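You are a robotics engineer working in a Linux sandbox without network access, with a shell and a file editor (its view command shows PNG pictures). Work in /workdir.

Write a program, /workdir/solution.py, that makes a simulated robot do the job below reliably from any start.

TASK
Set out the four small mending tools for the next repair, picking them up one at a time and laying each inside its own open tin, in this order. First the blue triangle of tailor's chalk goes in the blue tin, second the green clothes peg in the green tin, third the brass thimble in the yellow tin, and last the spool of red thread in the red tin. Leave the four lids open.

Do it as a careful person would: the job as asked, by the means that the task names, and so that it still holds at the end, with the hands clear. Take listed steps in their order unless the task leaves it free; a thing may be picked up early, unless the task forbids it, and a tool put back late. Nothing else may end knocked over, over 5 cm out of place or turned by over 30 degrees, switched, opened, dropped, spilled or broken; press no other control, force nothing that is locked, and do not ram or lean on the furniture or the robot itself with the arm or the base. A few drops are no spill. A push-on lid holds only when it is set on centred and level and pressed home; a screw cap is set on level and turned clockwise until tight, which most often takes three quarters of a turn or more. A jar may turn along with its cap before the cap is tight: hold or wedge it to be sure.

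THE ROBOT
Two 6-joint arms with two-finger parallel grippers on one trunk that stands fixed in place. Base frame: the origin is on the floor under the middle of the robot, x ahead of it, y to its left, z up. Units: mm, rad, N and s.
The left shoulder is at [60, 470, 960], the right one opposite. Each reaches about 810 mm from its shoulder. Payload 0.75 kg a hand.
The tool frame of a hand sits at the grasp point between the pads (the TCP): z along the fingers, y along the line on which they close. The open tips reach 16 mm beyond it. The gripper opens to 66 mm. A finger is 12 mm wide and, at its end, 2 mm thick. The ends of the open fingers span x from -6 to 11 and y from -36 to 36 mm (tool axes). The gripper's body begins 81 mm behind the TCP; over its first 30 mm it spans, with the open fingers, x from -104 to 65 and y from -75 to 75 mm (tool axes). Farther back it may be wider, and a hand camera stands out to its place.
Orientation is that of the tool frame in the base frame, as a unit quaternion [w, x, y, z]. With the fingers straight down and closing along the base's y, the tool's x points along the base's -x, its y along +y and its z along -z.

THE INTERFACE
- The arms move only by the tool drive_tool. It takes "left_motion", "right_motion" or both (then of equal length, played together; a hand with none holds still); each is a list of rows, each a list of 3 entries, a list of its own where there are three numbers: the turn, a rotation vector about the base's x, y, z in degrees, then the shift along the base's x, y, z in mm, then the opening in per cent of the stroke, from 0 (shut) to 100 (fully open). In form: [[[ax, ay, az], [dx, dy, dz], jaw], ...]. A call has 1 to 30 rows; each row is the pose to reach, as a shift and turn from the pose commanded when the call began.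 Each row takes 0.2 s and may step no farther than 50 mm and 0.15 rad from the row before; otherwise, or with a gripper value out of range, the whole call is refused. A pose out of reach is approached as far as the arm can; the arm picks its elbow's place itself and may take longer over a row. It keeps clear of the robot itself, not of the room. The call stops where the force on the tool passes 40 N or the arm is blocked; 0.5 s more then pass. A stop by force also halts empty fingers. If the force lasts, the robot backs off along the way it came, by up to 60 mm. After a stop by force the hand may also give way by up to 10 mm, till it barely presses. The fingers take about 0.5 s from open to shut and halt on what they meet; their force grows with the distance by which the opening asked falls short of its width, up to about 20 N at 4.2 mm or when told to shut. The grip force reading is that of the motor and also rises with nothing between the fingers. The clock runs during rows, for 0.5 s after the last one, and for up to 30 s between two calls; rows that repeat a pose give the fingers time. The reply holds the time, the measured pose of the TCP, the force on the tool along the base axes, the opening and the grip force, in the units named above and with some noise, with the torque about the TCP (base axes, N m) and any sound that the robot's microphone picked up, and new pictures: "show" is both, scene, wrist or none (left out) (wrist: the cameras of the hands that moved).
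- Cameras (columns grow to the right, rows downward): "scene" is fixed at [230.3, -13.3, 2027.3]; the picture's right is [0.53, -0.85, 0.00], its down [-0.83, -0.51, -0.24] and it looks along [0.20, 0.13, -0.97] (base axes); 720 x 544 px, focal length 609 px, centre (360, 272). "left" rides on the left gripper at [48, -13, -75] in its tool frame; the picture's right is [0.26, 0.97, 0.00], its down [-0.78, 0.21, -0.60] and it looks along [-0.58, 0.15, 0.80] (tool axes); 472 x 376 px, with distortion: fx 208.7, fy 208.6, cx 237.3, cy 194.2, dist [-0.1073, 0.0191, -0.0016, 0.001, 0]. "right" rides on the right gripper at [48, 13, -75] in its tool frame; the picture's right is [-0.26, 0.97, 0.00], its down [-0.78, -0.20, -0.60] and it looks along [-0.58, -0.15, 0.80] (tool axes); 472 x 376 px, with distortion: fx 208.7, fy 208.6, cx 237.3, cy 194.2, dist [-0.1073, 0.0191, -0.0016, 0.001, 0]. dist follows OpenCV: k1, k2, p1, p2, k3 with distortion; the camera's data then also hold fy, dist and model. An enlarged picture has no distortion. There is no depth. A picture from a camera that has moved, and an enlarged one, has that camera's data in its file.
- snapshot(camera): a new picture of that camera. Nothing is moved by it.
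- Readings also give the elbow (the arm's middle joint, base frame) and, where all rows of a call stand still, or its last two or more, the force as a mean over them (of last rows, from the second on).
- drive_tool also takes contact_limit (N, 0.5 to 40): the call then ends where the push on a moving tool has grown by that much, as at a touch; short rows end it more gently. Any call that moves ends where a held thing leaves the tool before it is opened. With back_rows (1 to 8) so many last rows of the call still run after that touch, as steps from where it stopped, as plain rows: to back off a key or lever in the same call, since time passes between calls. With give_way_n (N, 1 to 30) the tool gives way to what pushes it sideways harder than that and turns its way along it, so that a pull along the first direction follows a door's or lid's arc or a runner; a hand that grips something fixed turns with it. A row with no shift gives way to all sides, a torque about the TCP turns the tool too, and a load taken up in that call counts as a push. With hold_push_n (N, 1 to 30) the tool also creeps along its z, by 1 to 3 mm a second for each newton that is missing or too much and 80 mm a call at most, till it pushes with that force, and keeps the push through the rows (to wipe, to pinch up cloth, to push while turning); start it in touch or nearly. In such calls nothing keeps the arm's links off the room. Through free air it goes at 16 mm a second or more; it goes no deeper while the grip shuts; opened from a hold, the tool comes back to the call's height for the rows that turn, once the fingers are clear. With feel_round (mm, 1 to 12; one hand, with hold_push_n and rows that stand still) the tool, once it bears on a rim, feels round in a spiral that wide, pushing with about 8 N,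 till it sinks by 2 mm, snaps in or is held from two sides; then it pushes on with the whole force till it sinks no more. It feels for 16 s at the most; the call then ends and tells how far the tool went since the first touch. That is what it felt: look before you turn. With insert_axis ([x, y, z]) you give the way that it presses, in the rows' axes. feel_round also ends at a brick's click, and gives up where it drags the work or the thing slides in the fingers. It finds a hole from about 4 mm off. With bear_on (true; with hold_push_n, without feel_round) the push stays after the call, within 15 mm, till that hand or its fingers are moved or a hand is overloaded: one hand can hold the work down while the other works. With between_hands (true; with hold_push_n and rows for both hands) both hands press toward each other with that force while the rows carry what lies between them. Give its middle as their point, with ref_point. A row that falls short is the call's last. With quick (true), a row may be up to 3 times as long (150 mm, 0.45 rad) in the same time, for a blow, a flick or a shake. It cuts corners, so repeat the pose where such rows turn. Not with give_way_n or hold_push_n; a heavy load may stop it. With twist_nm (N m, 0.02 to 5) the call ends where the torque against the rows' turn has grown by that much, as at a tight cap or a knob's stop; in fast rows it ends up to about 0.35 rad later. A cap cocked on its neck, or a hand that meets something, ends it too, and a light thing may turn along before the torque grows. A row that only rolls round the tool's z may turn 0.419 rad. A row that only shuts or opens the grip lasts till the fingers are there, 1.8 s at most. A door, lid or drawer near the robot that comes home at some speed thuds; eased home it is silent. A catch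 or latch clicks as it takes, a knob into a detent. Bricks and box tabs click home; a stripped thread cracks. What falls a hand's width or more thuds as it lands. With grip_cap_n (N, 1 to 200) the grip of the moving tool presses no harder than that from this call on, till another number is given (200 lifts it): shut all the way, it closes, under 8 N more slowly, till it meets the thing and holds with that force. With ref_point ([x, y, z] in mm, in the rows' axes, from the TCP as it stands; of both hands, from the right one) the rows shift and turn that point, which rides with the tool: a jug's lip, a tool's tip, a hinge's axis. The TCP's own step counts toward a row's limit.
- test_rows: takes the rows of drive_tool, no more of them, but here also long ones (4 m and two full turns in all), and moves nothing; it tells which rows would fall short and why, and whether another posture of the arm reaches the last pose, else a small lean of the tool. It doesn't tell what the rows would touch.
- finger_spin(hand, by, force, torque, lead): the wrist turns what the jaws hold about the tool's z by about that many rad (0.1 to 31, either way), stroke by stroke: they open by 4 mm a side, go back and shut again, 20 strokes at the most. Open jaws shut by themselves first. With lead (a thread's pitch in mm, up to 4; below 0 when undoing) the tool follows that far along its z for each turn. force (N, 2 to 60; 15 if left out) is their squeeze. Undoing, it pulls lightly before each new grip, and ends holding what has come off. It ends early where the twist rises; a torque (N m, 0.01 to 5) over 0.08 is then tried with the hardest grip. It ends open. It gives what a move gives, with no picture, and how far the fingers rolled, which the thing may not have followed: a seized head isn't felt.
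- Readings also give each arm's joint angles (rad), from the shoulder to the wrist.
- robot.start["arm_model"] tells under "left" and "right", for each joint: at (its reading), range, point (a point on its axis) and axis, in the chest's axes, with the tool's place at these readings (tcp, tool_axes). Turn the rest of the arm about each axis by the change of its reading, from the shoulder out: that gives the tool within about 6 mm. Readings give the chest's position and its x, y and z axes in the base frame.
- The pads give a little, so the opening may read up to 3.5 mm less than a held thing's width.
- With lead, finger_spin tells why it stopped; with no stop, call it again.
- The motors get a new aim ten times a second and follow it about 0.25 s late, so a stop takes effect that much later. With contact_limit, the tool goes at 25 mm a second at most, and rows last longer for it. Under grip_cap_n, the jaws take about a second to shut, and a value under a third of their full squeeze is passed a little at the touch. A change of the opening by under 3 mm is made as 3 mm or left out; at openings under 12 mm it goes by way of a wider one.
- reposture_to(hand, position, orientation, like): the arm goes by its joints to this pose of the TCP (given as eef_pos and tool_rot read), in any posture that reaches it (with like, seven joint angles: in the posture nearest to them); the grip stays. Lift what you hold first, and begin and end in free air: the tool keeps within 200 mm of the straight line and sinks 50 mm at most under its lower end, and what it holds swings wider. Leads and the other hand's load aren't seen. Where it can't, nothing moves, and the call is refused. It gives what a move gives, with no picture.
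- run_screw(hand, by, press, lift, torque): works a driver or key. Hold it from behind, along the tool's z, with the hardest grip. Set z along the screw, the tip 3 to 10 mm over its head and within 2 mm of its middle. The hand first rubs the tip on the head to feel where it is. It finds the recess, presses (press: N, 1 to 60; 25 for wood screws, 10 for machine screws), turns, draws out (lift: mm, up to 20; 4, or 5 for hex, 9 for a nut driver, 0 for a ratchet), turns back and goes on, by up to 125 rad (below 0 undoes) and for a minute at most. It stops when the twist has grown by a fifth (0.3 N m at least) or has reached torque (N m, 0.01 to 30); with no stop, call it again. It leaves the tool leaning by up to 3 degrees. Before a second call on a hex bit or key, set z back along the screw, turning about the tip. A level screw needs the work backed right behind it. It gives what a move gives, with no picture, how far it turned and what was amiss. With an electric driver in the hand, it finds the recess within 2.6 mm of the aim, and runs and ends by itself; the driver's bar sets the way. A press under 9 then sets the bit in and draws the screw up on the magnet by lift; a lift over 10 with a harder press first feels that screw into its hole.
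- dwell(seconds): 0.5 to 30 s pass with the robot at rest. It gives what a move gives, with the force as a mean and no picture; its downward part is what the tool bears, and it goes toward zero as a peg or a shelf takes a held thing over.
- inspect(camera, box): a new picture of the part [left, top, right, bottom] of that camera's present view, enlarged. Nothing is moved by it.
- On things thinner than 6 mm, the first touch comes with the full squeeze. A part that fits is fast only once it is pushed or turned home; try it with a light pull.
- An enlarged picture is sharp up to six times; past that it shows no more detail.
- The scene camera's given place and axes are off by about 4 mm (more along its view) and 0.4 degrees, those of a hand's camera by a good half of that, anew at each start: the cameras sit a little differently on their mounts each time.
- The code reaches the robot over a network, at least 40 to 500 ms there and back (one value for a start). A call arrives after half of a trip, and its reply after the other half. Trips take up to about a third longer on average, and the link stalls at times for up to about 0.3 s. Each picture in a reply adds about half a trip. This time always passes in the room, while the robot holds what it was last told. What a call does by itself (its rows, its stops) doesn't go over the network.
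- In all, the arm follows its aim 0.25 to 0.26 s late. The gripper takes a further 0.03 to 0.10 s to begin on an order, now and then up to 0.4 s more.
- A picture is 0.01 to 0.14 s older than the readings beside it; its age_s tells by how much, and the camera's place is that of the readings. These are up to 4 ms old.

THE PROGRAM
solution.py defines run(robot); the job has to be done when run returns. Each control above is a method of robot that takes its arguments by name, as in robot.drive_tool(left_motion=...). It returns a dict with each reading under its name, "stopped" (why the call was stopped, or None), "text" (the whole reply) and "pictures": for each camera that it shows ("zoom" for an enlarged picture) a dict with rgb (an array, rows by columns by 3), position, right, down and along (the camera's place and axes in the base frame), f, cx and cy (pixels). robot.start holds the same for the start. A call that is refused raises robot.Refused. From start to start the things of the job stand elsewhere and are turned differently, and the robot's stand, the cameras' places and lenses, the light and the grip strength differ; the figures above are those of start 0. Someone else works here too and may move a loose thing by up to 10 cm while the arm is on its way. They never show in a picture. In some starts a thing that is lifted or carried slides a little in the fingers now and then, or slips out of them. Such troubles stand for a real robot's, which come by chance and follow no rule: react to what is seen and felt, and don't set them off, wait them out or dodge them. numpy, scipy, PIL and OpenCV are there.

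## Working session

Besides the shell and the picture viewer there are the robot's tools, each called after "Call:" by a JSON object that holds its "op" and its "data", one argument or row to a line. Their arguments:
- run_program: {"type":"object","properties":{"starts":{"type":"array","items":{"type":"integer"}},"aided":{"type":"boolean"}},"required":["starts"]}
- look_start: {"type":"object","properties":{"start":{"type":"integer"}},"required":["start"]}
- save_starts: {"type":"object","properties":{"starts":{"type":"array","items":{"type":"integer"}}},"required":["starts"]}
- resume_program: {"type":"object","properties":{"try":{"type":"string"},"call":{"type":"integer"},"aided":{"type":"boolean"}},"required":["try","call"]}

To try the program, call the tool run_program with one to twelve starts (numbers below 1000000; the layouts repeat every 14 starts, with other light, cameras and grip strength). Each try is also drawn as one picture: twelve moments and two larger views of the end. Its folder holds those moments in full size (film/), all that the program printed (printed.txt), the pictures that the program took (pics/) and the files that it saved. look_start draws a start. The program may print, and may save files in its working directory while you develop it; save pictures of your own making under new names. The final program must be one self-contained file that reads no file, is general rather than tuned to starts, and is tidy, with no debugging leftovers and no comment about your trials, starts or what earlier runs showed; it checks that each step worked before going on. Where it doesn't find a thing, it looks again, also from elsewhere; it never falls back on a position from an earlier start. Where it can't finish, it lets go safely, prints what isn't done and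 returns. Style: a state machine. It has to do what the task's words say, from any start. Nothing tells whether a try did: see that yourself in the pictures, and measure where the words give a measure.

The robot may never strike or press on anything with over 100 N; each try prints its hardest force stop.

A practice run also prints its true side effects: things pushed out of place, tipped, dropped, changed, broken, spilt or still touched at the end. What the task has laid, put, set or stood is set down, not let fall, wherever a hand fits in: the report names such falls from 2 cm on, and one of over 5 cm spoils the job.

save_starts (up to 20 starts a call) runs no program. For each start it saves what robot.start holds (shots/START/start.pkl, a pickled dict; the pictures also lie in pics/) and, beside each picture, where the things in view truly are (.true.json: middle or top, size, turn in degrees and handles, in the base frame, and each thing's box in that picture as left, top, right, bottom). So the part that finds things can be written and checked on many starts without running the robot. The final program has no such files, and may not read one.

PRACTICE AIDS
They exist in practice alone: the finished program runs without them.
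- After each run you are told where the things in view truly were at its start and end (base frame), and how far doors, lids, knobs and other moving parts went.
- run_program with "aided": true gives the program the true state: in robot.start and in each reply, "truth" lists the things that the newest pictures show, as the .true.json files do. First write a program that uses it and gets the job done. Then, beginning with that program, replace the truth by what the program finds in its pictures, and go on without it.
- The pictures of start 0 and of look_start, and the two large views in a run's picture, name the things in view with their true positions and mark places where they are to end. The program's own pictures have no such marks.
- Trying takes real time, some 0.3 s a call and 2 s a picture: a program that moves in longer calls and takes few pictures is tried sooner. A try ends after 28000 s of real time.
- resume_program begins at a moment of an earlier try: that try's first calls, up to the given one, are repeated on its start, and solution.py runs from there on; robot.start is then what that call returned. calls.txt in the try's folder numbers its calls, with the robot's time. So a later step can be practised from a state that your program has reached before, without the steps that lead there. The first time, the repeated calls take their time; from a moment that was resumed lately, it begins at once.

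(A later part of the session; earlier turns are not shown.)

```bash
cd /workdir; ls; wc -l src/*.py solution.py; cat build.sh
```

```text
build.sh
dbg.py
draw.py
drop.py
ed.py
edit.py
evm.py
exphead.py
fing.py
fitmodel.py
hs.sh
hv.py
lag3.py
lagfit.py
lagfit2.py
lib.py
low.py
ov.py
pics
rect.py
res.py
runs
shots
solution.py
src
start0
summ.py
t25.py
t26.py
t_crop.py
t_in.py
t_loc.py
t_plan.py
t_shape.py
t_tin.py
t_tin2.py
t_tin3.py
t_tool.py
tr.sh
util.py
v
zv.py
   245 src/p1_shapes.py
   266 src/p2_vision.py
   179 src/p3_tools.py
   299 src/p4_plan.py
   221 src/p5_arm.py
   441 src/p6_job.py
  1725 solution.py
  3376 total
#!/bin/bash
cd /workdir; python3 - "$@" <<'P'
import glob,sys
s="\n\n\n".join(open(f).read().strip("\n") for f in sorted(glob.glob('src/p[0-9]*.py')))+"\n"
open('lib.py','w').write(s)
for extra in sys.argv[1:]: s+="\n\n"+open(extra).read()
open('solution.py','w').write(s)
P
```

```bash
cd /workdir; cat src/p6_job.py
```

```text
# --------------------------------------------------------------- the bench

GOOD_TIN = 0.55


class Bench:
    """What is known of the counter's level, the tins and the tools."""

    def __init__(self, robot):
        self.robot = robot
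        self.level = None
        self.tins = {}
        self.sightings = {}
        self.misses = {tool: [] for tool in TOOLS}      # where a hand's camera did not confirm a tool
        self.view = None

    def survey(self):
        """Takes a new picture with the scene camera and finds the tins in it, as far as it shows them."""
        self.view = View(self.robot.snapshot(camera="scene")["pictures"]["scene"])
        unseen = self.missing
        for colour, known in self.tins.items():
            tin, quality = refit_tin(self.view, known, [other for other in self.tins.values() if other is not known])
            if quality > GOOD_TIN:
                self.tins[colour] = tin
            else:
                unseen.append(colour)
        self.find_tins(self.view, unseen)

    @property
    def missing(self):
        return [tool.tin for tool in TOOLS if tool.tin not in self.tins]

    def find_level(self, view):
        """The counter's level, from the size of the tins in a view."""
        level = self.robot.start["chest position"][2]
        for doubt in (40, 10):
            fits = [find_tin(view, tool.tin, level, doubt) for tool in TOOLS]
            levels = [tin.pose[2, 3] for tin, quality in fits if quality > GOOD_TIN]
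            if not levels:
                return None
            level = float(np.median(levels))
        return level

    def find_tins(self, view, colours):
        self.level = self.level or self.find_level(view)
        for colour in colours if self.level else ():
            tin, quality = find_tin(view, colour, self.level)
            if quality > GOOD_TIN:
                self.tins[colour] = tin

    def zoom(self, place, radius):
        """An enlarged view of the scene camera round a place."""
        size = np.array(self.view.clear.shape[::-1])
        half = radius * self.view.scale(place) * size / size[1]
        middle = np.clip(self.view.project(place), half, size - half)
        box = np.round(np.r_[middle - half, middle + half]).astype(int).tolist()
        return View(self.robot.inspect(camera="scene", box=box)["pictures"]["zoom"])

    def spot(self, view, tool):
        """What may be the tool on the free counter before and beside the tins, the likeliest first."""
        if tool.tin not in self.tins:
            return []
        view.hide(tin_bodies(self.tins.values()), 2)
        tin = self.tins[tool.tin]
        return [seen for seen in spot_tool(view, tool, carry(tin.pose, [(-100, 0, 0)])[0], 600)
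                if seen.match > 0.4 and carry(inverse(tin.pose), [seen.position])[0, 0] < TIN_HALF[0]
                and sum(np.linalg.norm(seen.position - miss) < 30 for miss in self.misses[tool]) < 3]

    def locate(self, tool):
        """The tool on the counter, confirmed in an enlarged view, or None."""
        for rough in self.spot(self.view, tool)[:3]:
            view = self.zoom(rough.position, 80)
            view.hide(tin_bodies(self.tins.values()), 4)
            middle = view.project(rough.position + (0, 0, rough.shape.height / 2))
            seen = fit_tool(view, tool, middle, self.level)
            if seen.match > GOOD_MATCH:
                return seen
        return None

    def shows_stowed(self, tool):
        """Whether the scene camera shows the tool in its tin."""
        tin = self.tins[tool.tin]
        return lies_in(self.zoom(tin.pose[:3, 3], 90), tin, self.tins.values())

    def room(self, but=None, opened=None):
        things = [seen for tool, seen in self.sightings.items() if tool is not but]
        return Room(self.level or self.robot.start["chest position"][2], list(self.tins.values()), things, opened)


# ----------------------------------------------------------------- the job

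ATTEMPTS = 10           # setbacks with one tool before it is given up
DOORSTEP = 100.0        # before its tin, a carried tool is looked at


class State(Enum):
    SURVEY = auto()
    SCOUT = auto()
    PEER = auto()
    SEARCH = auto()
    PLAN = auto()
    APPROACH = auto()
    GRIP = auto()
    LIFT = auto()
    CARRY = auto()
    ALIGN = auto()
    SET_DOWN = auto()
    RELEASE = auto()
    CHECK = auto()
    RECOVER = auto()
    PUT_BACK = auto()
    GIVE_UP = auto()
    CLEAR = auto()
    END = auto()


class Job:
    """The state machine. Each state's method gives the next state or raises a Setback."""

    def __init__(self, robot):
        self.arms = [Arm(robot, side) for side in ("left", "right")]
        self.bench = Bench(robot)
        self.waiting = list(TOOLS)
        self.stowed = []
        self.setbacks = 0
        self.deliveries = 0
        self.scouted = False
        self.seen = self.revised = self.chosen = self.hold = self.source = self.way = None

    @property
    def tool(self):
        return self.waiting[0]

    @property
    def tin(self):
        return self.bench.tins[self.tool.tin]

    @property
    def load(self):
        return None if self.hold is None else self.hold.points

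    def run(self):
        state = State.SURVEY
        while state is not State.END:
            try:
                state = getattr(self, state.name.lower())()
            except Setback as setback:
                print(f"{state.name}: {setback}")
                self.setbacks += 1
                state = State.RECOVER if self.setbacks < ATTEMPTS + 5 else State.GIVE_UP
        for tool in TOOLS:
            if tool not in self.stowed:
                print(f"Not done: the {tool.name} was not seen in the {tool.tin} tin.")

    # Steps that the states share

    def next_tool(self, stowed):
        tool = self.waiting.pop(0)
        if stowed:
            self.stowed.append(tool)
        self.setbacks = 0
        self.revised = self.source = None
        return State.SURVEY if self.waiting else State.CLEAR

    def overhead(self, arm, low):
        """A stance on the high way between a hand's rest and a low stance."""
        share = np.array([0.3, 0.3, 0.7, 0.5, 0.5, 0.5])
        low = arm.limb.unwound(low)
        return eased(arm.limb, self.bench.room(), low + share * (arm.rest - low), STROKE)

    def park(self, arm):
        """Brings a hand that is above the rims to its rest, out of the scene camera's view."""
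        if not arm.resting:
            arm.travel(self.bench.room(), [self.overhead(arm, arm.stance), arm.rest])

    def go_and_see(self, arm, seen):
        """Brings a hand to where its camera shows a tool together with the tins."""
        facing = self.tin.pose[:3, 0]
        lookout = np.r_[seen.position - 45 * facing + (0, 0, 115), np.arctan2(facing[1], facing[0]), 0, 0]
        lookout = eased(arm.limb, self.bench.room(), lookout, STROKE)
        arm.jaw = STROKE
        arm.travel(self.bench.room(), [self.overhead(arm, lookout), lookout] if arm.resting else [lookout])

    def look_round(self, arm):
        """A view from an empty hand, which is corrected by the tins in it."""
        view = arm.look()
        arm.learn_from_tins(view, list(self.bench.tins.values()))
        return view

    def views_along_counter(self):
        """Takes the hands along the counter in turn and gives what their cameras show."""
        for arm in self.arms:
            self.arm, arm.jaw = arm, STROKE
            for inward in (0, 220, 440):
                post = arm.rest + (0, -inward * arm.limb.outward, -50, 0, 0, 0)
                arm.travel(self.bench.room(), [eased(arm.limb, self.bench.room(), post, STROKE)])
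                yield self.look_round(arm)
            self.park(arm)

    def pick_out(self, view, near, like=None):
        """The tool, if a hand's view shows it near a place."""
        view.hide(tin_bodies(self.bench.tins.values()), 4)
        found = spot_tool(view, self.tool, near, 50, like)
        return found[0] if found and found[0].match > GOOD_MATCH else None

    def sight_tool(self):
        """Checks that the tool lies as it did, and gives it as seen from the corrected hand."""
        known, view = self.seen, self.look_round(self.arm)
        seen = self.pick_out(view, known.position, known)
        if len(self.tool.shapes) > 1 and (seen is None or seen.match < 0.8):
            other = self.pick_out(view, known.position)
            if other and other.shape is not known.shape and (seen is None or other.match > seen.match + 0.1):
                self.revised = other
                raise Setback("the tool rests otherwise than it seemed")
        if seen is None or abs(wrap(seen.yaw - known.yaw)) > 12 * DEG:
            self.bench.misses[self.tool].append(known.position)
            raise Setback("the tool does not lie as it did")
        pixel = view.project(seen.position + (0, 0, known.shape.height / 2))
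        if not self.arm.learn_from_tool(view, seen, known):
            raise Setback("the tool has been moved")
        return fit_tool(view, self.tool, pixel, known.position[2], known)

    def sight_stowed(self):
        return lies_in(self.look_round(self.arm), self.tin, self.bench.tins.values())

    def sight_tin(self):
        """Checks that the tool is still held and its tin is in place; tells whether the tool has slid."""
        self.check_hold()
        view = self.arm.look(empty=False)
        slid = self.hold.follow(view, self.arm.pose)
        view.hide([carry(self.arm.pose, self.load)], 8)
        if self.tin.colour not in self.arm.learn_from_tins(view, list(self.bench.tins.values())):
            raise Setback("the tin is not where it was")
        return slid

    def check_hold(self):
        if self.arm.opening < self.seen.shape.width / 2:
            raise Setback("the tool has slipped out")

    def way_up(self, stance):
        shape = self.seen.shape
        return climb(self.arm.limb, self.bench.room(self.tool), stance, self.chosen.opening, self.load,
                     shape.height + 10 - shape.grip_height)

    def way_out(self):
        """Stances that lead up from wherever the hand is, be it in a tin."""
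        arm = self.arm
        within = next((tin for tin in self.bench.tins.values() if tin.holds(arm.stance[:3])), None)
        room = self.bench.room(self.waiting[0] if self.waiting else None, within)
        return climb(arm.limb, room, arm.stance, arm.opening, self.load, 8)[1:]

    def plan_set_down(self):
        limb, room, shape = self.arm.limb, self.bench.room(self.tool, self.tin), self.seen.shape
        numbers, _ = optimise(lambda numbers: set_down_cost(limb, room, shape, self.hold.pose, numbers),
                              self.chosen.set_down, set_down_start(limb, self.tin)[1] / 2)
        self.way = climb(limb, room, set_down_stance(self.tin, shape, self.hold.pose, numbers),
                         shape.span + RELEASE_GAP, self.load)

    # The states

    def survey(self):
        for arm in self.arms:
            self.park(arm)
        self.bench.survey()
        if self.bench.missing and not self.scouted:
            return State.SCOUT
        if self.tool.tin in self.bench.missing:
            return self.next_tool(stowed=False)
        self.bench.sightings = {tool: found[0] for tool in self.waiting
                                if (found := self.bench.spot(self.bench.view, tool))}
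        self.seen, self.revised = self.revised or self.bench.locate(self.tool), None
        if self.seen is not None:
            return State.PLAN
        return State.SEARCH if self.source is None else State.PEER

    def scout(self):
        """Looks with the hand cameras for the tins that the scene camera does not show."""
        for view in self.views_along_counter():
            self.bench.find_tins(view, self.bench.missing)
            if not self.bench.missing:
                break
        self.scouted = True
        return State.SURVEY

    def peer(self):
        """Looks into its tin for a tool that has left the hand and is not seen on the counter."""
        if self.bench.shows_stowed(self.tool):
            return self.next_tool(stowed=True)
        arm, room = self.arm, self.bench.room()
        above = np.r_[self.chosen.set_down[:2], room.level + TIN_HEIGHT + 2 * CARRY_GAP, self.chosen.set_down[3:]]
        above, arm.jaw = eased(arm.limb, room, above, STROKE), STROKE
        arm.travel(room, [self.overhead(arm, above), above])
        if self.sight_stowed():
            return self.next_tool(stowed=True)
        self.park(arm)
        return State.SEARCH

    def search(self):
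        """Looks with the hand cameras for a tool that the scene camera does not show."""
        for view in self.views_along_counter():
            for rough in self.bench.spot(view, self.tool)[:1]:
                self.go_and_see(self.arm, rough)
                self.seen = self.pick_out(self.look_round(self.arm), rough.position)
                if self.seen is not None:
                    return State.PLAN
        self.setbacks += ATTEMPTS // 2
        raise Setback(f"the {self.tool.name} was not found")

    def plan(self):
        rooms = self.bench.room(self.tool), self.bench.room(self.tool, self.tin)
        arm, self.chosen = min(((arm, plan_grasp(arm.limb, self.seen, *rooms)) for arm in self.arms),
                               key=lambda choice: choice[1].cost)
        if arm is not self.arm:
            self.park(self.arm)
        self.arm = arm
        return State.APPROACH

    def approach(self):
        arm, plan = self.arm, self.chosen
        self.go_and_see(arm, self.seen)
        way = self.way_up(plan.stance(self.sight_tool()))
        arm.jaw = plan.opening
        arm.travel(self.bench.room(self.tool), [raised(way[-1], 12)], tolerance=12)
        arm.descend(self.way_up(plan.stance(self.sight_tool()))[:0:-1], 12)
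        return State.GRIP

    def grip(self):
        arm, plan, shape = self.arm, self.chosen, self.seen.shape
        seen = self.sight_tool()
        for _ in range(3):
            stance = plan.stance(seen)
            arm.centre(stance, 2.5)
            if shape.grip_height:
                arm.descend([stance], 8)
            else:
                arm.touch_down(stance)
                arm.learn_from_touch(seen.position[2])
            seen = self.sight_tool()
            ideal = inverse(hand_pose(plan.stance(seen))) @ seen.pose
            miss = (inverse(arm.pose) @ seen.pose - ideal)[:3, 3]
            if abs(miss[0]) < 2 and abs(miss[1]) < 4:
                break
        arm.set_jaws(0)
        if not -6 < arm.opening - shape.width < 4:
            arm.set_jaws(plan.opening)
            raise Setback("the jaws did not close on the tool as planned")
        self.hold = Hold(arm.look(empty=False), arm.pose, shape, pose_of(miss * (1, 0, 1)) @ ideal)
        self.source, self.deliveries = arm.stance, 0
        return State.LIFT

    def lift(self):
        self.arm.rise(self.way_up(self.arm.stance)[1:])
        self.check_hold()
        return State.CARRY

    def carry(self):
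        arm, room = self.arm, self.bench.room(self.tool)
        self.deliveries += 1
        self.plan_set_down()
        doorstep = raised(self.way[-1], 10) - np.r_[DOORSTEP * self.tin.pose[:3, 0], 0, 0, 0]
        arm.travel(room, [eased(arm.limb, room, doorstep, arm.opening, self.load)], self.load, 10)
        self.sight_tin()
        return State.ALIGN

    def align(self):
        """Brings the tool to just above the rim, anew if it slides in the fingers on the way."""
        arm = self.arm
        for _ in range(4):
            self.plan_set_down()
            top, threshold = self.way[-1], (self.way[-1] + self.way[-2]) / 2
            arm.travel(self.bench.room(self.tool), [raised(top, 10)], self.load, 8)
            if self.sight_tin():
                continue
            arm.centre(top, 3)
            arm.descend([top, threshold], 12)
            if not self.sight_tin():
                arm.centre(threshold, 2)
                return State.SET_DOWN
        raise Setback("the tool keeps sliding in the fingers")

    def set_down(self):
        arm, way = self.arm, self.way
        arm.descend(way[-2:0:-1], 10)
        arm.touch_down(way[0])
        self.check_hold()
        return State.RELEASE

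    def release(self):
        self.arm.set_jaws(self.seen.shape.span + RELEASE_GAP)
        self.hold = None
        self.arm.rise(self.way_out())
        return State.CHECK

    def check(self):
        return self.next_tool(stowed=True) if self.sight_stowed() else State.SURVEY

    def recover(self):
        """Brings the hand above the rims, with the tool if it still has it."""
        arm = self.arm
        arm.drive([arm.stance])
        if self.hold is not None and arm.opening < self.seen.shape.width / 2:
            self.hold = None
        if not arm.resting:
            arm.rise(self.way_out())
        if self.hold is not None:
            return State.CARRY if self.deliveries < 2 else State.PUT_BACK
        if not self.waiting:
            return State.CLEAR
        return State.SURVEY if self.setbacks < ATTEMPTS else self.next_tool(stowed=False)

    def put_back(self):
        """Sets the tool down where it was taken from, to begin anew."""
        arm, way = self.arm, self.way_up(self.source)
        arm.travel(self.bench.room(self.tool), [raised(way[-1], 10)], self.load, 8)
        if arm.sink(way[:0:-1], 12):
            arm.sink([way[0], raised(way[0], -16)], 3)
        arm.set_jaws(self.chosen.opening)
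        self.hold = None
        return State.RECOVER

    def give_up(self):
        """Sets what is held on whatever lies below it, and draws the hand off."""
        arm = self.arm
        with suppress(Setback):
            if self.hold is not None:
                arm.sink([raised(arm.stance, self.bench.level - arm.stance[2])], 6)
        with suppress(Setback):
            arm.set_jaws(min(arm.opening + RELEASE_GAP + 6, STROKE))
            self.hold = None
            arm.rise(self.way_out())
        return State.END

    def clear(self):
        for arm in self.arms:
            self.park(arm)
        return State.END


def run(robot):
    Job(robot).run()
```

```bash
cd /workdir; cat src/p1_shapes.py src/p2_vision.py
```

```text
"""Lays four mending tools into their four open tins, one after the other.

The scene camera finds the tins and the tools. The hand cameras guide the last
centimetres, since the arms are not quite where they are read. Heights are
settled by touch. Units are mm and rad; poses are 4 x 4 matrices.
"""
from contextlib import suppress
from dataclasses import dataclass
from enum import Enum, auto
from functools import lru_cache

import cv2
import numpy as np
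from scipy.ndimage import map_coordinates
from scipy.optimize import minimize
from scipy.spatial.transform import Rotation

DEG = np.pi / 180


# ---------------------------------------------------------------- geometry

def pose_of(position=(0, 0, 0), turn=(0, 0, 0)):
    """The pose, or poses, with this position and rotation vector."""
    turn = Rotation.from_rotvec(np.reshape(turn, (-1, 3))).as_matrix().reshape(np.shape(turn)[:-1] + (3, 3))
    position = np.asarray(position, float)
    pose = np.zeros(np.broadcast_shapes(position.shape[:-1], turn.shape[:-2]) + (4, 4))
    pose[..., :3, :3] = turn
    pose[..., :3, 3] = position
    pose[..., 3, 3] = 1
    return pose


def carry(pose, points):
    """Points given in the frame of a pose (or of many), in the outer frame."""
    return np.asarray(points, float) @ np.swapaxes(pose[..., :3, :3], -1, -2) + pose[..., None, :3, 3]


def inverse(pose):
    return np.linalg.inv(pose)


def turn_between(start, end):
    return Rotation.from_matrix(end[:3, :3] @ start[:3, :3].T).as_rotvec()


def wrap(angle):
    return (angle + np.pi) % (2 * np.pi) - np.pi


def unit(vectors):
    return vectors / np.maximum(np.linalg.norm(vectors, axis=-1, keepdims=True), 1e-9)


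def ring(radius, z, count=16):
    angle = np.arange(count) * 2 * np.pi / count
    return np.c_[radius * np.cos(angle), radius * np.sin(angle), np.full(count, z)]


def prism(outline, low, high):
    return np.array([(x, y, z) for x, y in outline for z in (low, high)], float)


def along(start, end, count):
    """Points spread evenly over a line, short of its ends."""
    share = (np.arange(count)[:, None] + 0.5) / count
    return np.asarray(start) * (1 - share) + np.asarray(end) * share


# -------------------------------------------------------------------- tins
# A tin's frame lies on the counter under its middle, with x toward the hinge.

TIN_HALF = np.array([45.0, 65.0])
TIN_CORNER = 12.0
TIN_WALL = 2.5
TIN_FOOT = 5.0
TIN_FLOOR = 4.0
TIN_HEIGHT = 60.0
# The open lid's frame lies at the foot of its inner face, with z up the lid.
LID = pose_of((49.0, 0, 61.0), (0, 15 * DEG, 0))
LID_HALF_WIDTH = 66.0
LID_LENGTH = 92.0
LID_THICKNESS = 3.0
CLASP_LENGTH = 10.0


def tin_outline():
    """Points round the outside of a tin's wall, and its outward normals there."""
    points, normals = [], []
    straight = TIN_HALF - TIN_CORNER
    corners = [straight * signs for signs in ((1, 1), (-1, 1), (-1, -1), (1, -1))]
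    for k, corner in enumerate(corners):
        for angle in (k + np.array([0.25, 0.5, 0.75])) * np.pi / 2:
            normals.append((np.cos(angle), np.sin(angle)))
            points.append(corner)
        following = corners[(k + 1) % 4]
        for point in along(corner, following, int(np.linalg.norm(following - corner) / 6)):
            normals.append((-np.sin(k * np.pi / 2), np.cos(k * np.pi / 2)))
            points.append(point)
    normals = np.pad(normals, ((0, 0), (0, 1)))
    return np.pad(points, ((0, 0), (0, 1))) + TIN_CORNER * normals, normals


def lid_outline():
    """Points round a lid's inner face, with the edge's direction and the outward one."""
    corners = np.array([(0, -1, 0), (0, 1, 0), (0, 1, 1), (0, -1, 1)]) * (0, LID_HALF_WIDTH, LID_LENGTH)
    points, tangents = [], []
    for start, end in zip(corners, np.roll(corners, -1, axis=0)):
        count = int(np.linalg.norm(end - start) / 8)
        points.append(along(start, end, count))
        tangents.append(np.tile(unit(end - start), (count, 1)))
    tangents = np.vstack(tangents)
    normals = np.cross(tangents, (1, 0, 0))
    return carry(LID, np.vstack(points)), tangents @ LID[:3, :3].T, normals @ LID[:3, :3].T


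WALL_POINTS, WALL_NORMALS = tin_outline()
LID_POINTS, LID_TANGENTS, LID_NORMALS = lid_outline()
TIN_BODY = prism(WALL_POINTS[:, :2], 0, TIN_HEIGHT)
TIN_LID = carry(LID, prism([(x, y) for x in (0, LID_THICKNESS) for y in (-LID_HALF_WIDTH, LID_HALF_WIDTH)],
                           0, LID_LENGTH))


def beyond_wall(points):
    """How far points in a tin's frame lie outside its wall, seen from above."""
    x = np.abs(points[..., 0]) - (TIN_HALF[0] - TIN_CORNER)
    y = np.abs(points[..., 1]) - (TIN_HALF[1] - TIN_CORNER)
    return outside(x, y) - TIN_CORNER


def outside(first, second):
    """The signed distance from a corner, given those from its two faces."""
    return np.hypot(np.maximum(first, 0), np.maximum(second, 0)) + np.minimum(np.maximum(first, second), 0)


@dataclass(eq=False)
class Tin:
    colour: str
    pose: np.ndarray

    def holds(self, point):
        return beyond_wall(carry(inverse(self.pose), [point]))[0] < 0


# ------------------------------------------------------------------- tools

@dataclass(frozen=True, eq=False)
class Shape:
    """One way in which a tool can rest, with its frame on the ground under it."""
    points: np.ndarray      # corners of its convex hull
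    headings: tuple         # directions across which the jaws may close; none if it is round
    period: float           # the turn after which it looks the same; 0 if it is round
    width: float            # between the jaws
    span: float             # what the open jaws have to pass
    grip_height: float      # of the fingertips; 0 where they go down to the ground
    grip_range: tuple       # where along its x the jaws may take it
    steady_tilt: float      # the tilt from which it settles back when let go

    @property
    def height(self):
        return self.points[:, 2].max()


def on_its_side(points, tilt=0.0):
    """The hull of a round tool that lies along x."""
    lying = carry(pose_of(turn=(0, np.pi / 2 + tilt, 0)), points)
    return lying - ((lying[:, 0].min() + lying[:, 0].max()) / 2, 0, lying[:, 2].min())


@dataclass(frozen=True, eq=False)
class Tool:
    name: str
    look: str
    tin: str
    shapes: tuple


THIMBLE = np.vstack([ring(9.5, 0), ring(9.5, 2), ring(7.2, 16), ring(4, 21)])
SPOOL = np.vstack([ring(14, 0), ring(14, 45)])
ACROSS = (np.pi / 2, -np.pi / 2)
TOOLS = (
    Tool("tailor's chalk", "blue", "blue", (
        Shape(prism([(0, 26), (22.5, -13), (-22.5, -13)], 0, 7),
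              tuple(np.pi / 2 + np.arange(6) * np.pi / 3), 2 * np.pi / 3, 39, 39, 0, (0, 0), 15 * DEG),)),
    Tool("clothes peg", "green", "green", (
        Shape(prism([(-36, 8.7), (-36, -8.7), (36, -5.3), (36, 5.3)], 0, 10),
              ACROSS, 2 * np.pi, 13, 17, 0, (2, 12), 15 * DEG),)),
    Tool("thimble", "brass", "yellow", (
        Shape(THIMBLE, (), 0, 18, 19, 0, (0, 0), 15 * DEG),
        Shape(on_its_side(THIMBLE, 9 * DEG), ACROSS, 2 * np.pi, 17, 19, 0, (-2, -2), 30 * DEG))),
    Tool("thread spool", "spool", "red", (
        Shape(SPOOL, (), 0, 24, 28, 20, (0, 0), 6 * DEG),
        Shape(on_its_side(SPOOL), ACROSS, np.pi, 24, 28, 0, (0, 0), 20 * DEG))),
)


@dataclass
class Sighting:
    """A tool as it was last seen."""
    tool: Tool
    shape: Shape
    pose: np.ndarray
    match: float = 0.0

    @property
    def position(self):
        return self.pose[:3, 3]

    @property
    def yaw(self):
        return np.arctan2(self.pose[1, 0], self.pose[0, 0])


# -------------------------------------------------------------------- hand
# All in the tool frame. The grip point lies between the fingertips.

STROKE = 66.0
GRIP_POINT = np.array([3.0, 0.0, 16.5])
# Cuts through a finger: z, least and greatest x, inner and outer y beyond half the opening.
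FINGER_CUTS = np.array([
    (16.5, -1.5, 8.5, 0.3, 3.0), (0, -7.5, 12, 2, 10), (-20, -15, 16.5, 4, 19), (-35, -22, 20, 5.5, 25),
    (-42, -24, 27, 6, 27), (-50, -27, 29, 7, 28), (-58, -23, 24, 8, 28), (-72, -20, 21, 8, 28)])


def finger_points(opening, levels=FINGER_CUTS[:, 0]):
    """The corners of both fingers at these levels, as 2 x n x 3."""
    cuts = FINGER_CUTS[::-1]
    back, front, inner, outer = (np.interp(levels, cuts[:, 0], cuts[:, k]) for k in range(1, 5))
    finger = np.vstack([np.c_[x, y + opening / 2, levels] for x in (back, front) for y in (inner, outer)])
    return np.array([finger, finger * (1, -1, 1)])


def finger_bodies(opening):
    """Both fingers as a list of convex pieces."""
    levels = FINGER_CUTS[:, 0]
    return [piece for pair in zip(levels, levels[1:]) for piece in finger_points(opening, np.array(pair))]


def finger_edges(opening):
    """Points on the fingers' outline as the hand camera sees it, and its direction there."""
    lines = (((15.1, 16, -15), (8.3, 3.8, 16.5), 10), ((8.3, 0.3, 16.5), (-1.4, 0.3, 16.5), 4),
             ((-1.4, 0.3, 16.5), (-15.9, 4.35, -25), 10))
    points = np.vstack([along(*line) for line in lines]) + (0, opening / 2, 0)
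    tangents = np.vstack([np.tile(unit(np.subtract(end, start)), (count, 1)) for start, end, count in lines])
    return np.vstack([points, points * (1, -1, 1)]), np.vstack([tangents, tangents * (1, -1, 1)])
# ------------------------------------------------------------------ seeing

class View:
    """A picture, made that of a pinhole camera and freed of its colour cast."""

    def __init__(self, picture):
        rgb = np.asarray(picture["rgb"], np.float32)
        height, width = rgb.shape[:2]
        self.focal = float(picture["f"])
        self.centre = np.array([picture["cx"], picture["cy"]], float)
        self.clear = np.ones((height, width), np.uint8)
        if picture.get("dist") is not None:
            lens = np.array([[self.focal, 0, self.centre[0]],
                             [0, picture.get("fy", self.focal), self.centre[1]], [0, 0, 1]])
            border = np.array([width, height]) // 12
            self.centre += border
            plain = np.array([[self.focal, 0, self.centre[0]], [0, self.focal, self.centre[1]], [0, 0, 1]])
            maps = cv2.initUndistortRectifyMap(lens, np.asarray(picture["dist"], float), None, plain,
                                               (width + 2 * int(border[0]), height + 2 * int(border[1])),
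                                               cv2.CV_32FC1)
            rgb = cv2.remap(rgb, *maps, cv2.INTER_LINEAR, borderMode=cv2.BORDER_REPLICATE)
            self.clear = cv2.remap(self.clear, *maps, cv2.INTER_NEAREST)
        self.rgb = rgb / self.cast(rgb)
        self.pose = np.eye(4)
        axes = np.array([picture["right"], picture["down"], picture["along"]], float).T
        self.pose[:3, :3] = Rotation.from_matrix(axes).as_matrix()
        self.pose[:3, 3] = picture["position"]

    @staticmethod
    def cast(rgb):
        """The tint of what is nearly grey."""
        pixels = rgb[::4, ::4].reshape(-1, 3)
        top = pixels.max(axis=1)
        grey = pixels[(top - pixels.min(axis=1) < 0.4 * top) & (top > 20) & (top < 220)]
        if len(grey) < 0.1 * len(pixels):
            return np.ones(3, np.float32)
        return np.median(grey / grey.mean(axis=1, keepdims=True), axis=0)

    @property
    def eye(self):
        return self.pose[:3, 3]

    def local(self, points):
        return (points - self.eye) @ self.pose[:3, :3]

    def project(self, points):
        local = self.local(np.asarray(points, float))
        return self.focal * local[..., :2] / np.maximum(local[..., 2:], 1.0) + self.centre

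    def on_level(self, pixels, z):
        """Where the rays through these pixels meet a level plane."""
        slopes = (np.asarray(pixels, float) - self.centre) / self.focal
        rays = np.concatenate([slopes, np.ones_like(slopes[..., :1])], axis=-1) @ self.pose[:3, :3].T
        return self.eye + rays * (z - self.eye[2]) / np.minimum(rays[..., 2:], -1e-3)

    def scale(self, point):
        """Pixels to the mm at a point, or at many."""
        return self.focal / np.maximum(self.local(np.asarray(point, float))[..., 2], 1.0)

    def normals(self, points, tangents):
        direction = unit(self.project(points + tangents) - self.project(points))
        return direction[:, ::-1] * (-1, 1)

    def outline(self, points):
        """The outline of a convex body, as far as it lies before the camera."""
        depth = self.local(points)[:, 2] - 10
        before, behind = depth > 0, depth <= 0
        if not before.any():
            return None
        if behind.any():
            share = (depth[before, None] / (depth[before, None] - depth[behind]))[..., None]
            cut = points[before, None] * (1 - share) + points[behind] * share
            points = np.vstack([points[before], cut.reshape(-1, 3)])
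        return cv2.convexHull(self.project(points).astype(np.float32))[:, 0]

    def cover(self, bodies, margin=0):
        """The pixels that these convex bodies cover, and a margin round them."""
        mask = np.zeros_like(self.clear)
        for body in bodies:
            outline = self.outline(body)
            if outline is not None:
                cv2.fillConvexPoly(mask, np.round(outline).astype(np.int32), 1)
        return grown(mask, margin)

    def hide(self, bodies, margin):
        self.clear = self.clear & (1 - self.cover(bodies, margin))

    def slopes(self, blur):
        """How the logarithm of the brightness changes to the right and downward, as 2 x rows x columns."""
        return np.array(np.gradient(np.log(cv2.GaussianBlur(self.rgb.mean(axis=2), (0, 0), blur) + 12))[::-1])

    def edges(self, region, blur, least_slope):
        """The pixels in a region at which the brightness changes most steeply, and in which direction."""
        slopes = self.slopes(blur)
        steepness = np.hypot(*slopes)
        rows, columns = np.nonzero(region & self.clear & (steepness > least_slope))
        pixels, normals = np.c_[columns, rows], unit(slopes[:, rows, columns].T)
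        crest = steepness[rows, columns] >= np.maximum(sample(steepness, pixels + normals),
                                                       sample(steepness, pixels - normals))
        return pixels[crest], normals[crest]

    def chroma(self, colour):
        red, green, blue = cv2.split(self.rgb)
        if colour == "yellow":
            return np.minimum(red, green) - blue - 0.5 * np.abs(red - green)
        if colour == "green":
            return green - np.maximum(red, blue)
        if colour == "blue":
            return blue - np.maximum(red, green)
        return red - np.maximum(green, blue) - np.abs(green - blue)


def grown(mask, margin):
    size = 2 * int(round(margin)) + 1
    return cv2.dilate(mask, cv2.getStructuringElement(cv2.MORPH_ELLIPSE, (size, size)))


def sample(image, pixels, order=1):
    return map_coordinates(image, [pixels[..., 1], pixels[..., 0]], order=order, mode="constant")


def blobs(mask, least_area):
    """The connected parts of a mask as arrays of pixels, the largest first."""
    count, labels, stats, _ = cv2.connectedComponentsWithStats(mask.astype(np.uint8))
    for label in sorted(range(1, count), key=lambda k: -stats[k, cv2.CC_STAT_AREA]):
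        if stats[label, cv2.CC_STAT_AREA] >= least_area:
            left, top, width, height = stats[label, :4]
            yield np.argwhere(labels[top:top + height, left:left + width] == label)[:, ::-1] + (left, top)


def blocks(pose, low, high, eye, points):
    """Whether a box stands between the eye and each point."""
    start = carry(inverse(pose), [eye])
    way = carry(inverse(pose), points) - start
    way[np.abs(way) < 1e-6] = 1e-6
    first, second = (np.asarray(low) - start) / way, (np.asarray(high) - start) / way
    enter = np.minimum(first, second).max(axis=1)
    return (enter < np.maximum(first, second).min(axis=1)) & (enter > 0) & (enter < 0.97)


def tin_edges(view, tin, tins):
    """Points on a tin's visible edges, with the picture's directions toward their duller side."""
    eye = carry(inverse(tin.pose), [view.eye])[0]
    facing = ((eye - WALL_POINTS) * WALL_NORMALS).sum(axis=1) > 0
    wall, normal, rim = WALL_POINTS[facing], WALL_NORMALS[facing], (0, 0, TIN_HEIGHT)
    behind = (((eye - LID_POINTS) * LID_NORMALS).sum(axis=1) > 0) == ((eye - LID[:3, 3]) @ LID[:3, 0] < 0)
    points = np.vstack([WALL_POINTS[~facing] + rim, wall + rim - TIN_WALL * normal, wall + (0, 0, TIN_FOOT),
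                        LID_POINTS + np.outer(behind, LID_THICKNESS * LID[:3, 0])])
    outward = np.vstack([WALL_NORMALS[~facing], -normal, normal])
    tangents = np.vstack([np.cross(outward, (0, 0, 1)), LID_TANGENTS]) @ tin.pose[:3, :3].T
    outward = np.vstack([outward, LID_NORMALS]) @ tin.pose[:3, :3].T
    points = carry(tin.pose, points)
    visible = (view.local(points)[:, 2] > 20) & (sample(view.clear, view.project(points), 0) > 0)
    for other in tins:
        visible &= ~blocks(other.pose @ LID, (0, -LID_HALF_WIDTH, 0),
                           (LID_THICKNESS, LID_HALF_WIDTH, LID_LENGTH), view.eye, points)
        if other is not tin:
            visible &= ~blocks(other.pose, (*-TIN_HALF, 0), (*TIN_HALF, TIN_HEIGHT), view.eye, points)
    points, tangents, outward = points[visible], tangents[visible], outward[visible]
    normals = view.normals(points, tangents)
    side = ((view.project(points + outward) - view.project(points)) * normals).sum(axis=1)
    return points, normals * np.sign(side)[:, None]


@dataclass
class Alignment:
    shift: np.ndarray       # three shifts and three turns about the pivot
    covariance: np.ndarray
    found: dict             # by colour: the share of the edge points that were found
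    count: dict             # by colour: the edge points in view


def align_tins(view, tins, pivot, covariance, reach, others=()):
    """The rigid shift of the tins that lays their edges on those of the picture."""
    edges = [tin_edges(view, tin, [*tins, *others]) for tin in tins]
    points, normals = (np.vstack([edge[k] for edge in edges]) for k in (0, 1))
    owner = np.concatenate([np.full(len(edge[0]), k) for k, edge in enumerate(edges)])
    count = {tin.colour: len(edge[0]) for tin, edge in zip(tins, edges)}
    if len(points) < 25:
        return Alignment(np.zeros(6), covariance, dict.fromkeys(count, 0.0), count)
    images = [np.maximum(view.chroma(tin.colour), 0) for tin in tins]
    images = [image / max(np.percentile(image, 99.7), 30) for image in images]

    def profile(pixels, blur):
        values = np.zeros(pixels.shape[:-1])
        for k, image in enumerate(images):
            if count[tins[k].colour]:
                values[owner == k] = sample(cv2.GaussianBlur(image, (0, 0), blur), pixels[owner == k])
        return values

    def pixels_at(shift):
        return view.project(carry(pose_of(pivot + shift[:3], shift[3:]), points - pivot))

    def slopes_at(shift):
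        steps = np.diag([0.1] * 3 + [0.001] * 3)
        return np.stack([(pixels_at(shift + step) - pixels_at(shift)) / step.sum() for step in steps], axis=-1)

    # First the best of many guesses on a blurred picture, then edge by edge.
    shift, spread, stiffness = np.zeros(6), covariance * 1.5, np.linalg.inv(covariance)
    random = np.random.default_rng(0)
    base, slopes = pixels_at(shift), slopes_at(shift)
    for blur in np.array([0.5, 0.35, 0.25, 0.18]) * reach:
        guesses = np.vstack([shift, random.multivariate_normal(shift, spread, 500)])
        pixels = base[:, None] + np.swapaxes(slopes @ guesses.T, 1, 2)
        step = profile(pixels[:, :, None] + normals[:, None, None] * np.array([[-blur], [blur]]), blur / 2)
        score = (np.tanh(3 * (step[..., 0] - step[..., 1])) * sample(view.clear, pixels, 0)).mean(axis=0)
        best = guesses[np.argsort(0.002 * ((guesses @ stiffness) * guesses).sum(axis=1) - score)[:25]]
        shift, spread = best[:8].mean(axis=0), 1.5 * np.cov(best.T) + 0.003 * covariance
    for width in (0.6 * reach, 0.4 * reach, 0.25 * reach, 3, 2, 2):
        offsets = np.arange(-2 * width - 1, 2 * width + 1.1, 0.25)
        pixels = pixels_at(shift)[:, None] + offsets[:, None] * normals[:, None]
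        values = profile(pixels, 0.8)
        falls, offsets = (values[:, :-8] - values[:, 8:]) * sample(view.clear, pixels[:, 4:-4], 0), offsets[4:-4]
        peaks = (falls >= np.roll(falls, 1, axis=1)) & (falls > np.roll(falls, -1, axis=1))
        peaks[:, [0, -1]] = False
        best = (falls * peaks * np.exp(-0.5 * (offsets / width) ** 2)).argmax(axis=1)
        strength = np.clip((falls * peaks)[np.arange(len(best)), best] / 0.15, 0, 1)
        slopes, gaps, start = (slopes_at(shift) * normals[..., None]).sum(axis=1), offsets[best], shift
        for _ in range(5):
            misses = gaps - slopes @ (shift - start)
            weights = 0.15 * strength / (1 + (misses / (0.5 * width)) ** 2)
            information = stiffness + slopes.T @ (slopes * weights[:, None])
            shift = shift + np.linalg.solve(information, slopes.T @ (weights * misses) - stiffness @ shift)
    hit = (np.abs(misses) < np.maximum(1.2 * view.scale(points), 1.5)) & (strength > 0.3)
    found = {tin.colour: hit[owner == k].sum() / max(count[tin.colour], 1) for k, tin in enumerate(tins)}
    return Alignment(shift, np.linalg.inv(information), found, count)


def refit_tin(view, tin, others=(), height_doubt=0.01):
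    """The tin where a fixed camera shows it, and how well it fits there."""
    for doubt in (1.0, 0.4):
        spread = np.array([8 * doubt, 8 * doubt, height_doubt, 1e-5, 1e-5, 6 * DEG * doubt])
        fit = align_tins(view, [tin], tin.pose[:3, 3], np.diag(spread ** 2),
                         max(10 * doubt * view.scale(tin.pose[:3, 3]), 4), others)
        pose = pose_of(turn=(0, 0, fit.shift[5])) @ tin.pose
        pose[:3, 3] = tin.pose[:3, 3] + fit.shift[:3]
        tin = Tin(tin.colour, pose)
    return tin, fit.found[tin.colour]


def guess_tins(view, colour, level):
    """Poses, round the patches of a tin's colour, at which its edges meet the picture's; the best first."""
    chroma = cv2.GaussianBlur(np.maximum(view.chroma(colour), 0), (0, 0), 1)
    mask = (chroma > 0.15 * view.rgb.max(axis=2) + 6).astype(np.uint8)
    down, right = np.gradient(chroma)
    falls = [np.tanh(-(right * np.cos(angle) + down * np.sin(angle)) / 3).astype(np.float32) * view.clear
             for angle in np.arange(8) * np.pi / 4]
    shifts = np.mgrid[-84:85:6, -84:85:6, 0:1].reshape(3, -1).T
    guesses = []
    for patch in list(blobs(cv2.morphologyEx(mask, cv2.MORPH_CLOSE, np.ones((5, 5), np.uint8)), 500))[:5]:
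        middle = view.on_level(patch.mean(axis=0), level + TIN_HEIGHT) - (0, 0, TIN_HEIGHT)
        nearby = np.pad([grown(fall, 4 * view.scale(middle)) for fall in falls], ((0, 0), (1, 1), (1, 1)))
        for yaw in np.arange(-180, 180, 10) * DEG:
            tin = Tin(colour, pose_of(middle, (0, 0, yaw)))
            points, normals = (part[::2] for part in tin_edges(view, tin, [tin]))
            direction = np.round(np.arctan2(normals[:, 1], normals[:, 0]) * 4 / np.pi).astype(int) % 8
            pixels = np.clip(view.project(points + shifts[:, None]) + 1.5, 0, np.array(nearby.shape[:0:-1]) - 1)
            scores = nearby[direction, pixels[..., 1].astype(int), pixels[..., 0].astype(int)].sum(axis=1)
            guesses.append((scores.max() / (len(points) + 10), pose_of(shifts[scores.argmax()]) @ tin.pose))
    return [pose for _, pose in sorted(guesses, key=lambda guess: -guess[0])]


def find_tin(view, colour, level, height_doubt=0.01):
    """Searches a picture for a tin that stands near this level; gives it and how well it fits."""
    fits = [refit_tin(view, Tin(colour, pose), (), height_doubt) for pose in guess_tins(view, colour, level)[:5]]
    return max(fits, key=lambda fit: fit[1], default=(None, 0.0))
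```

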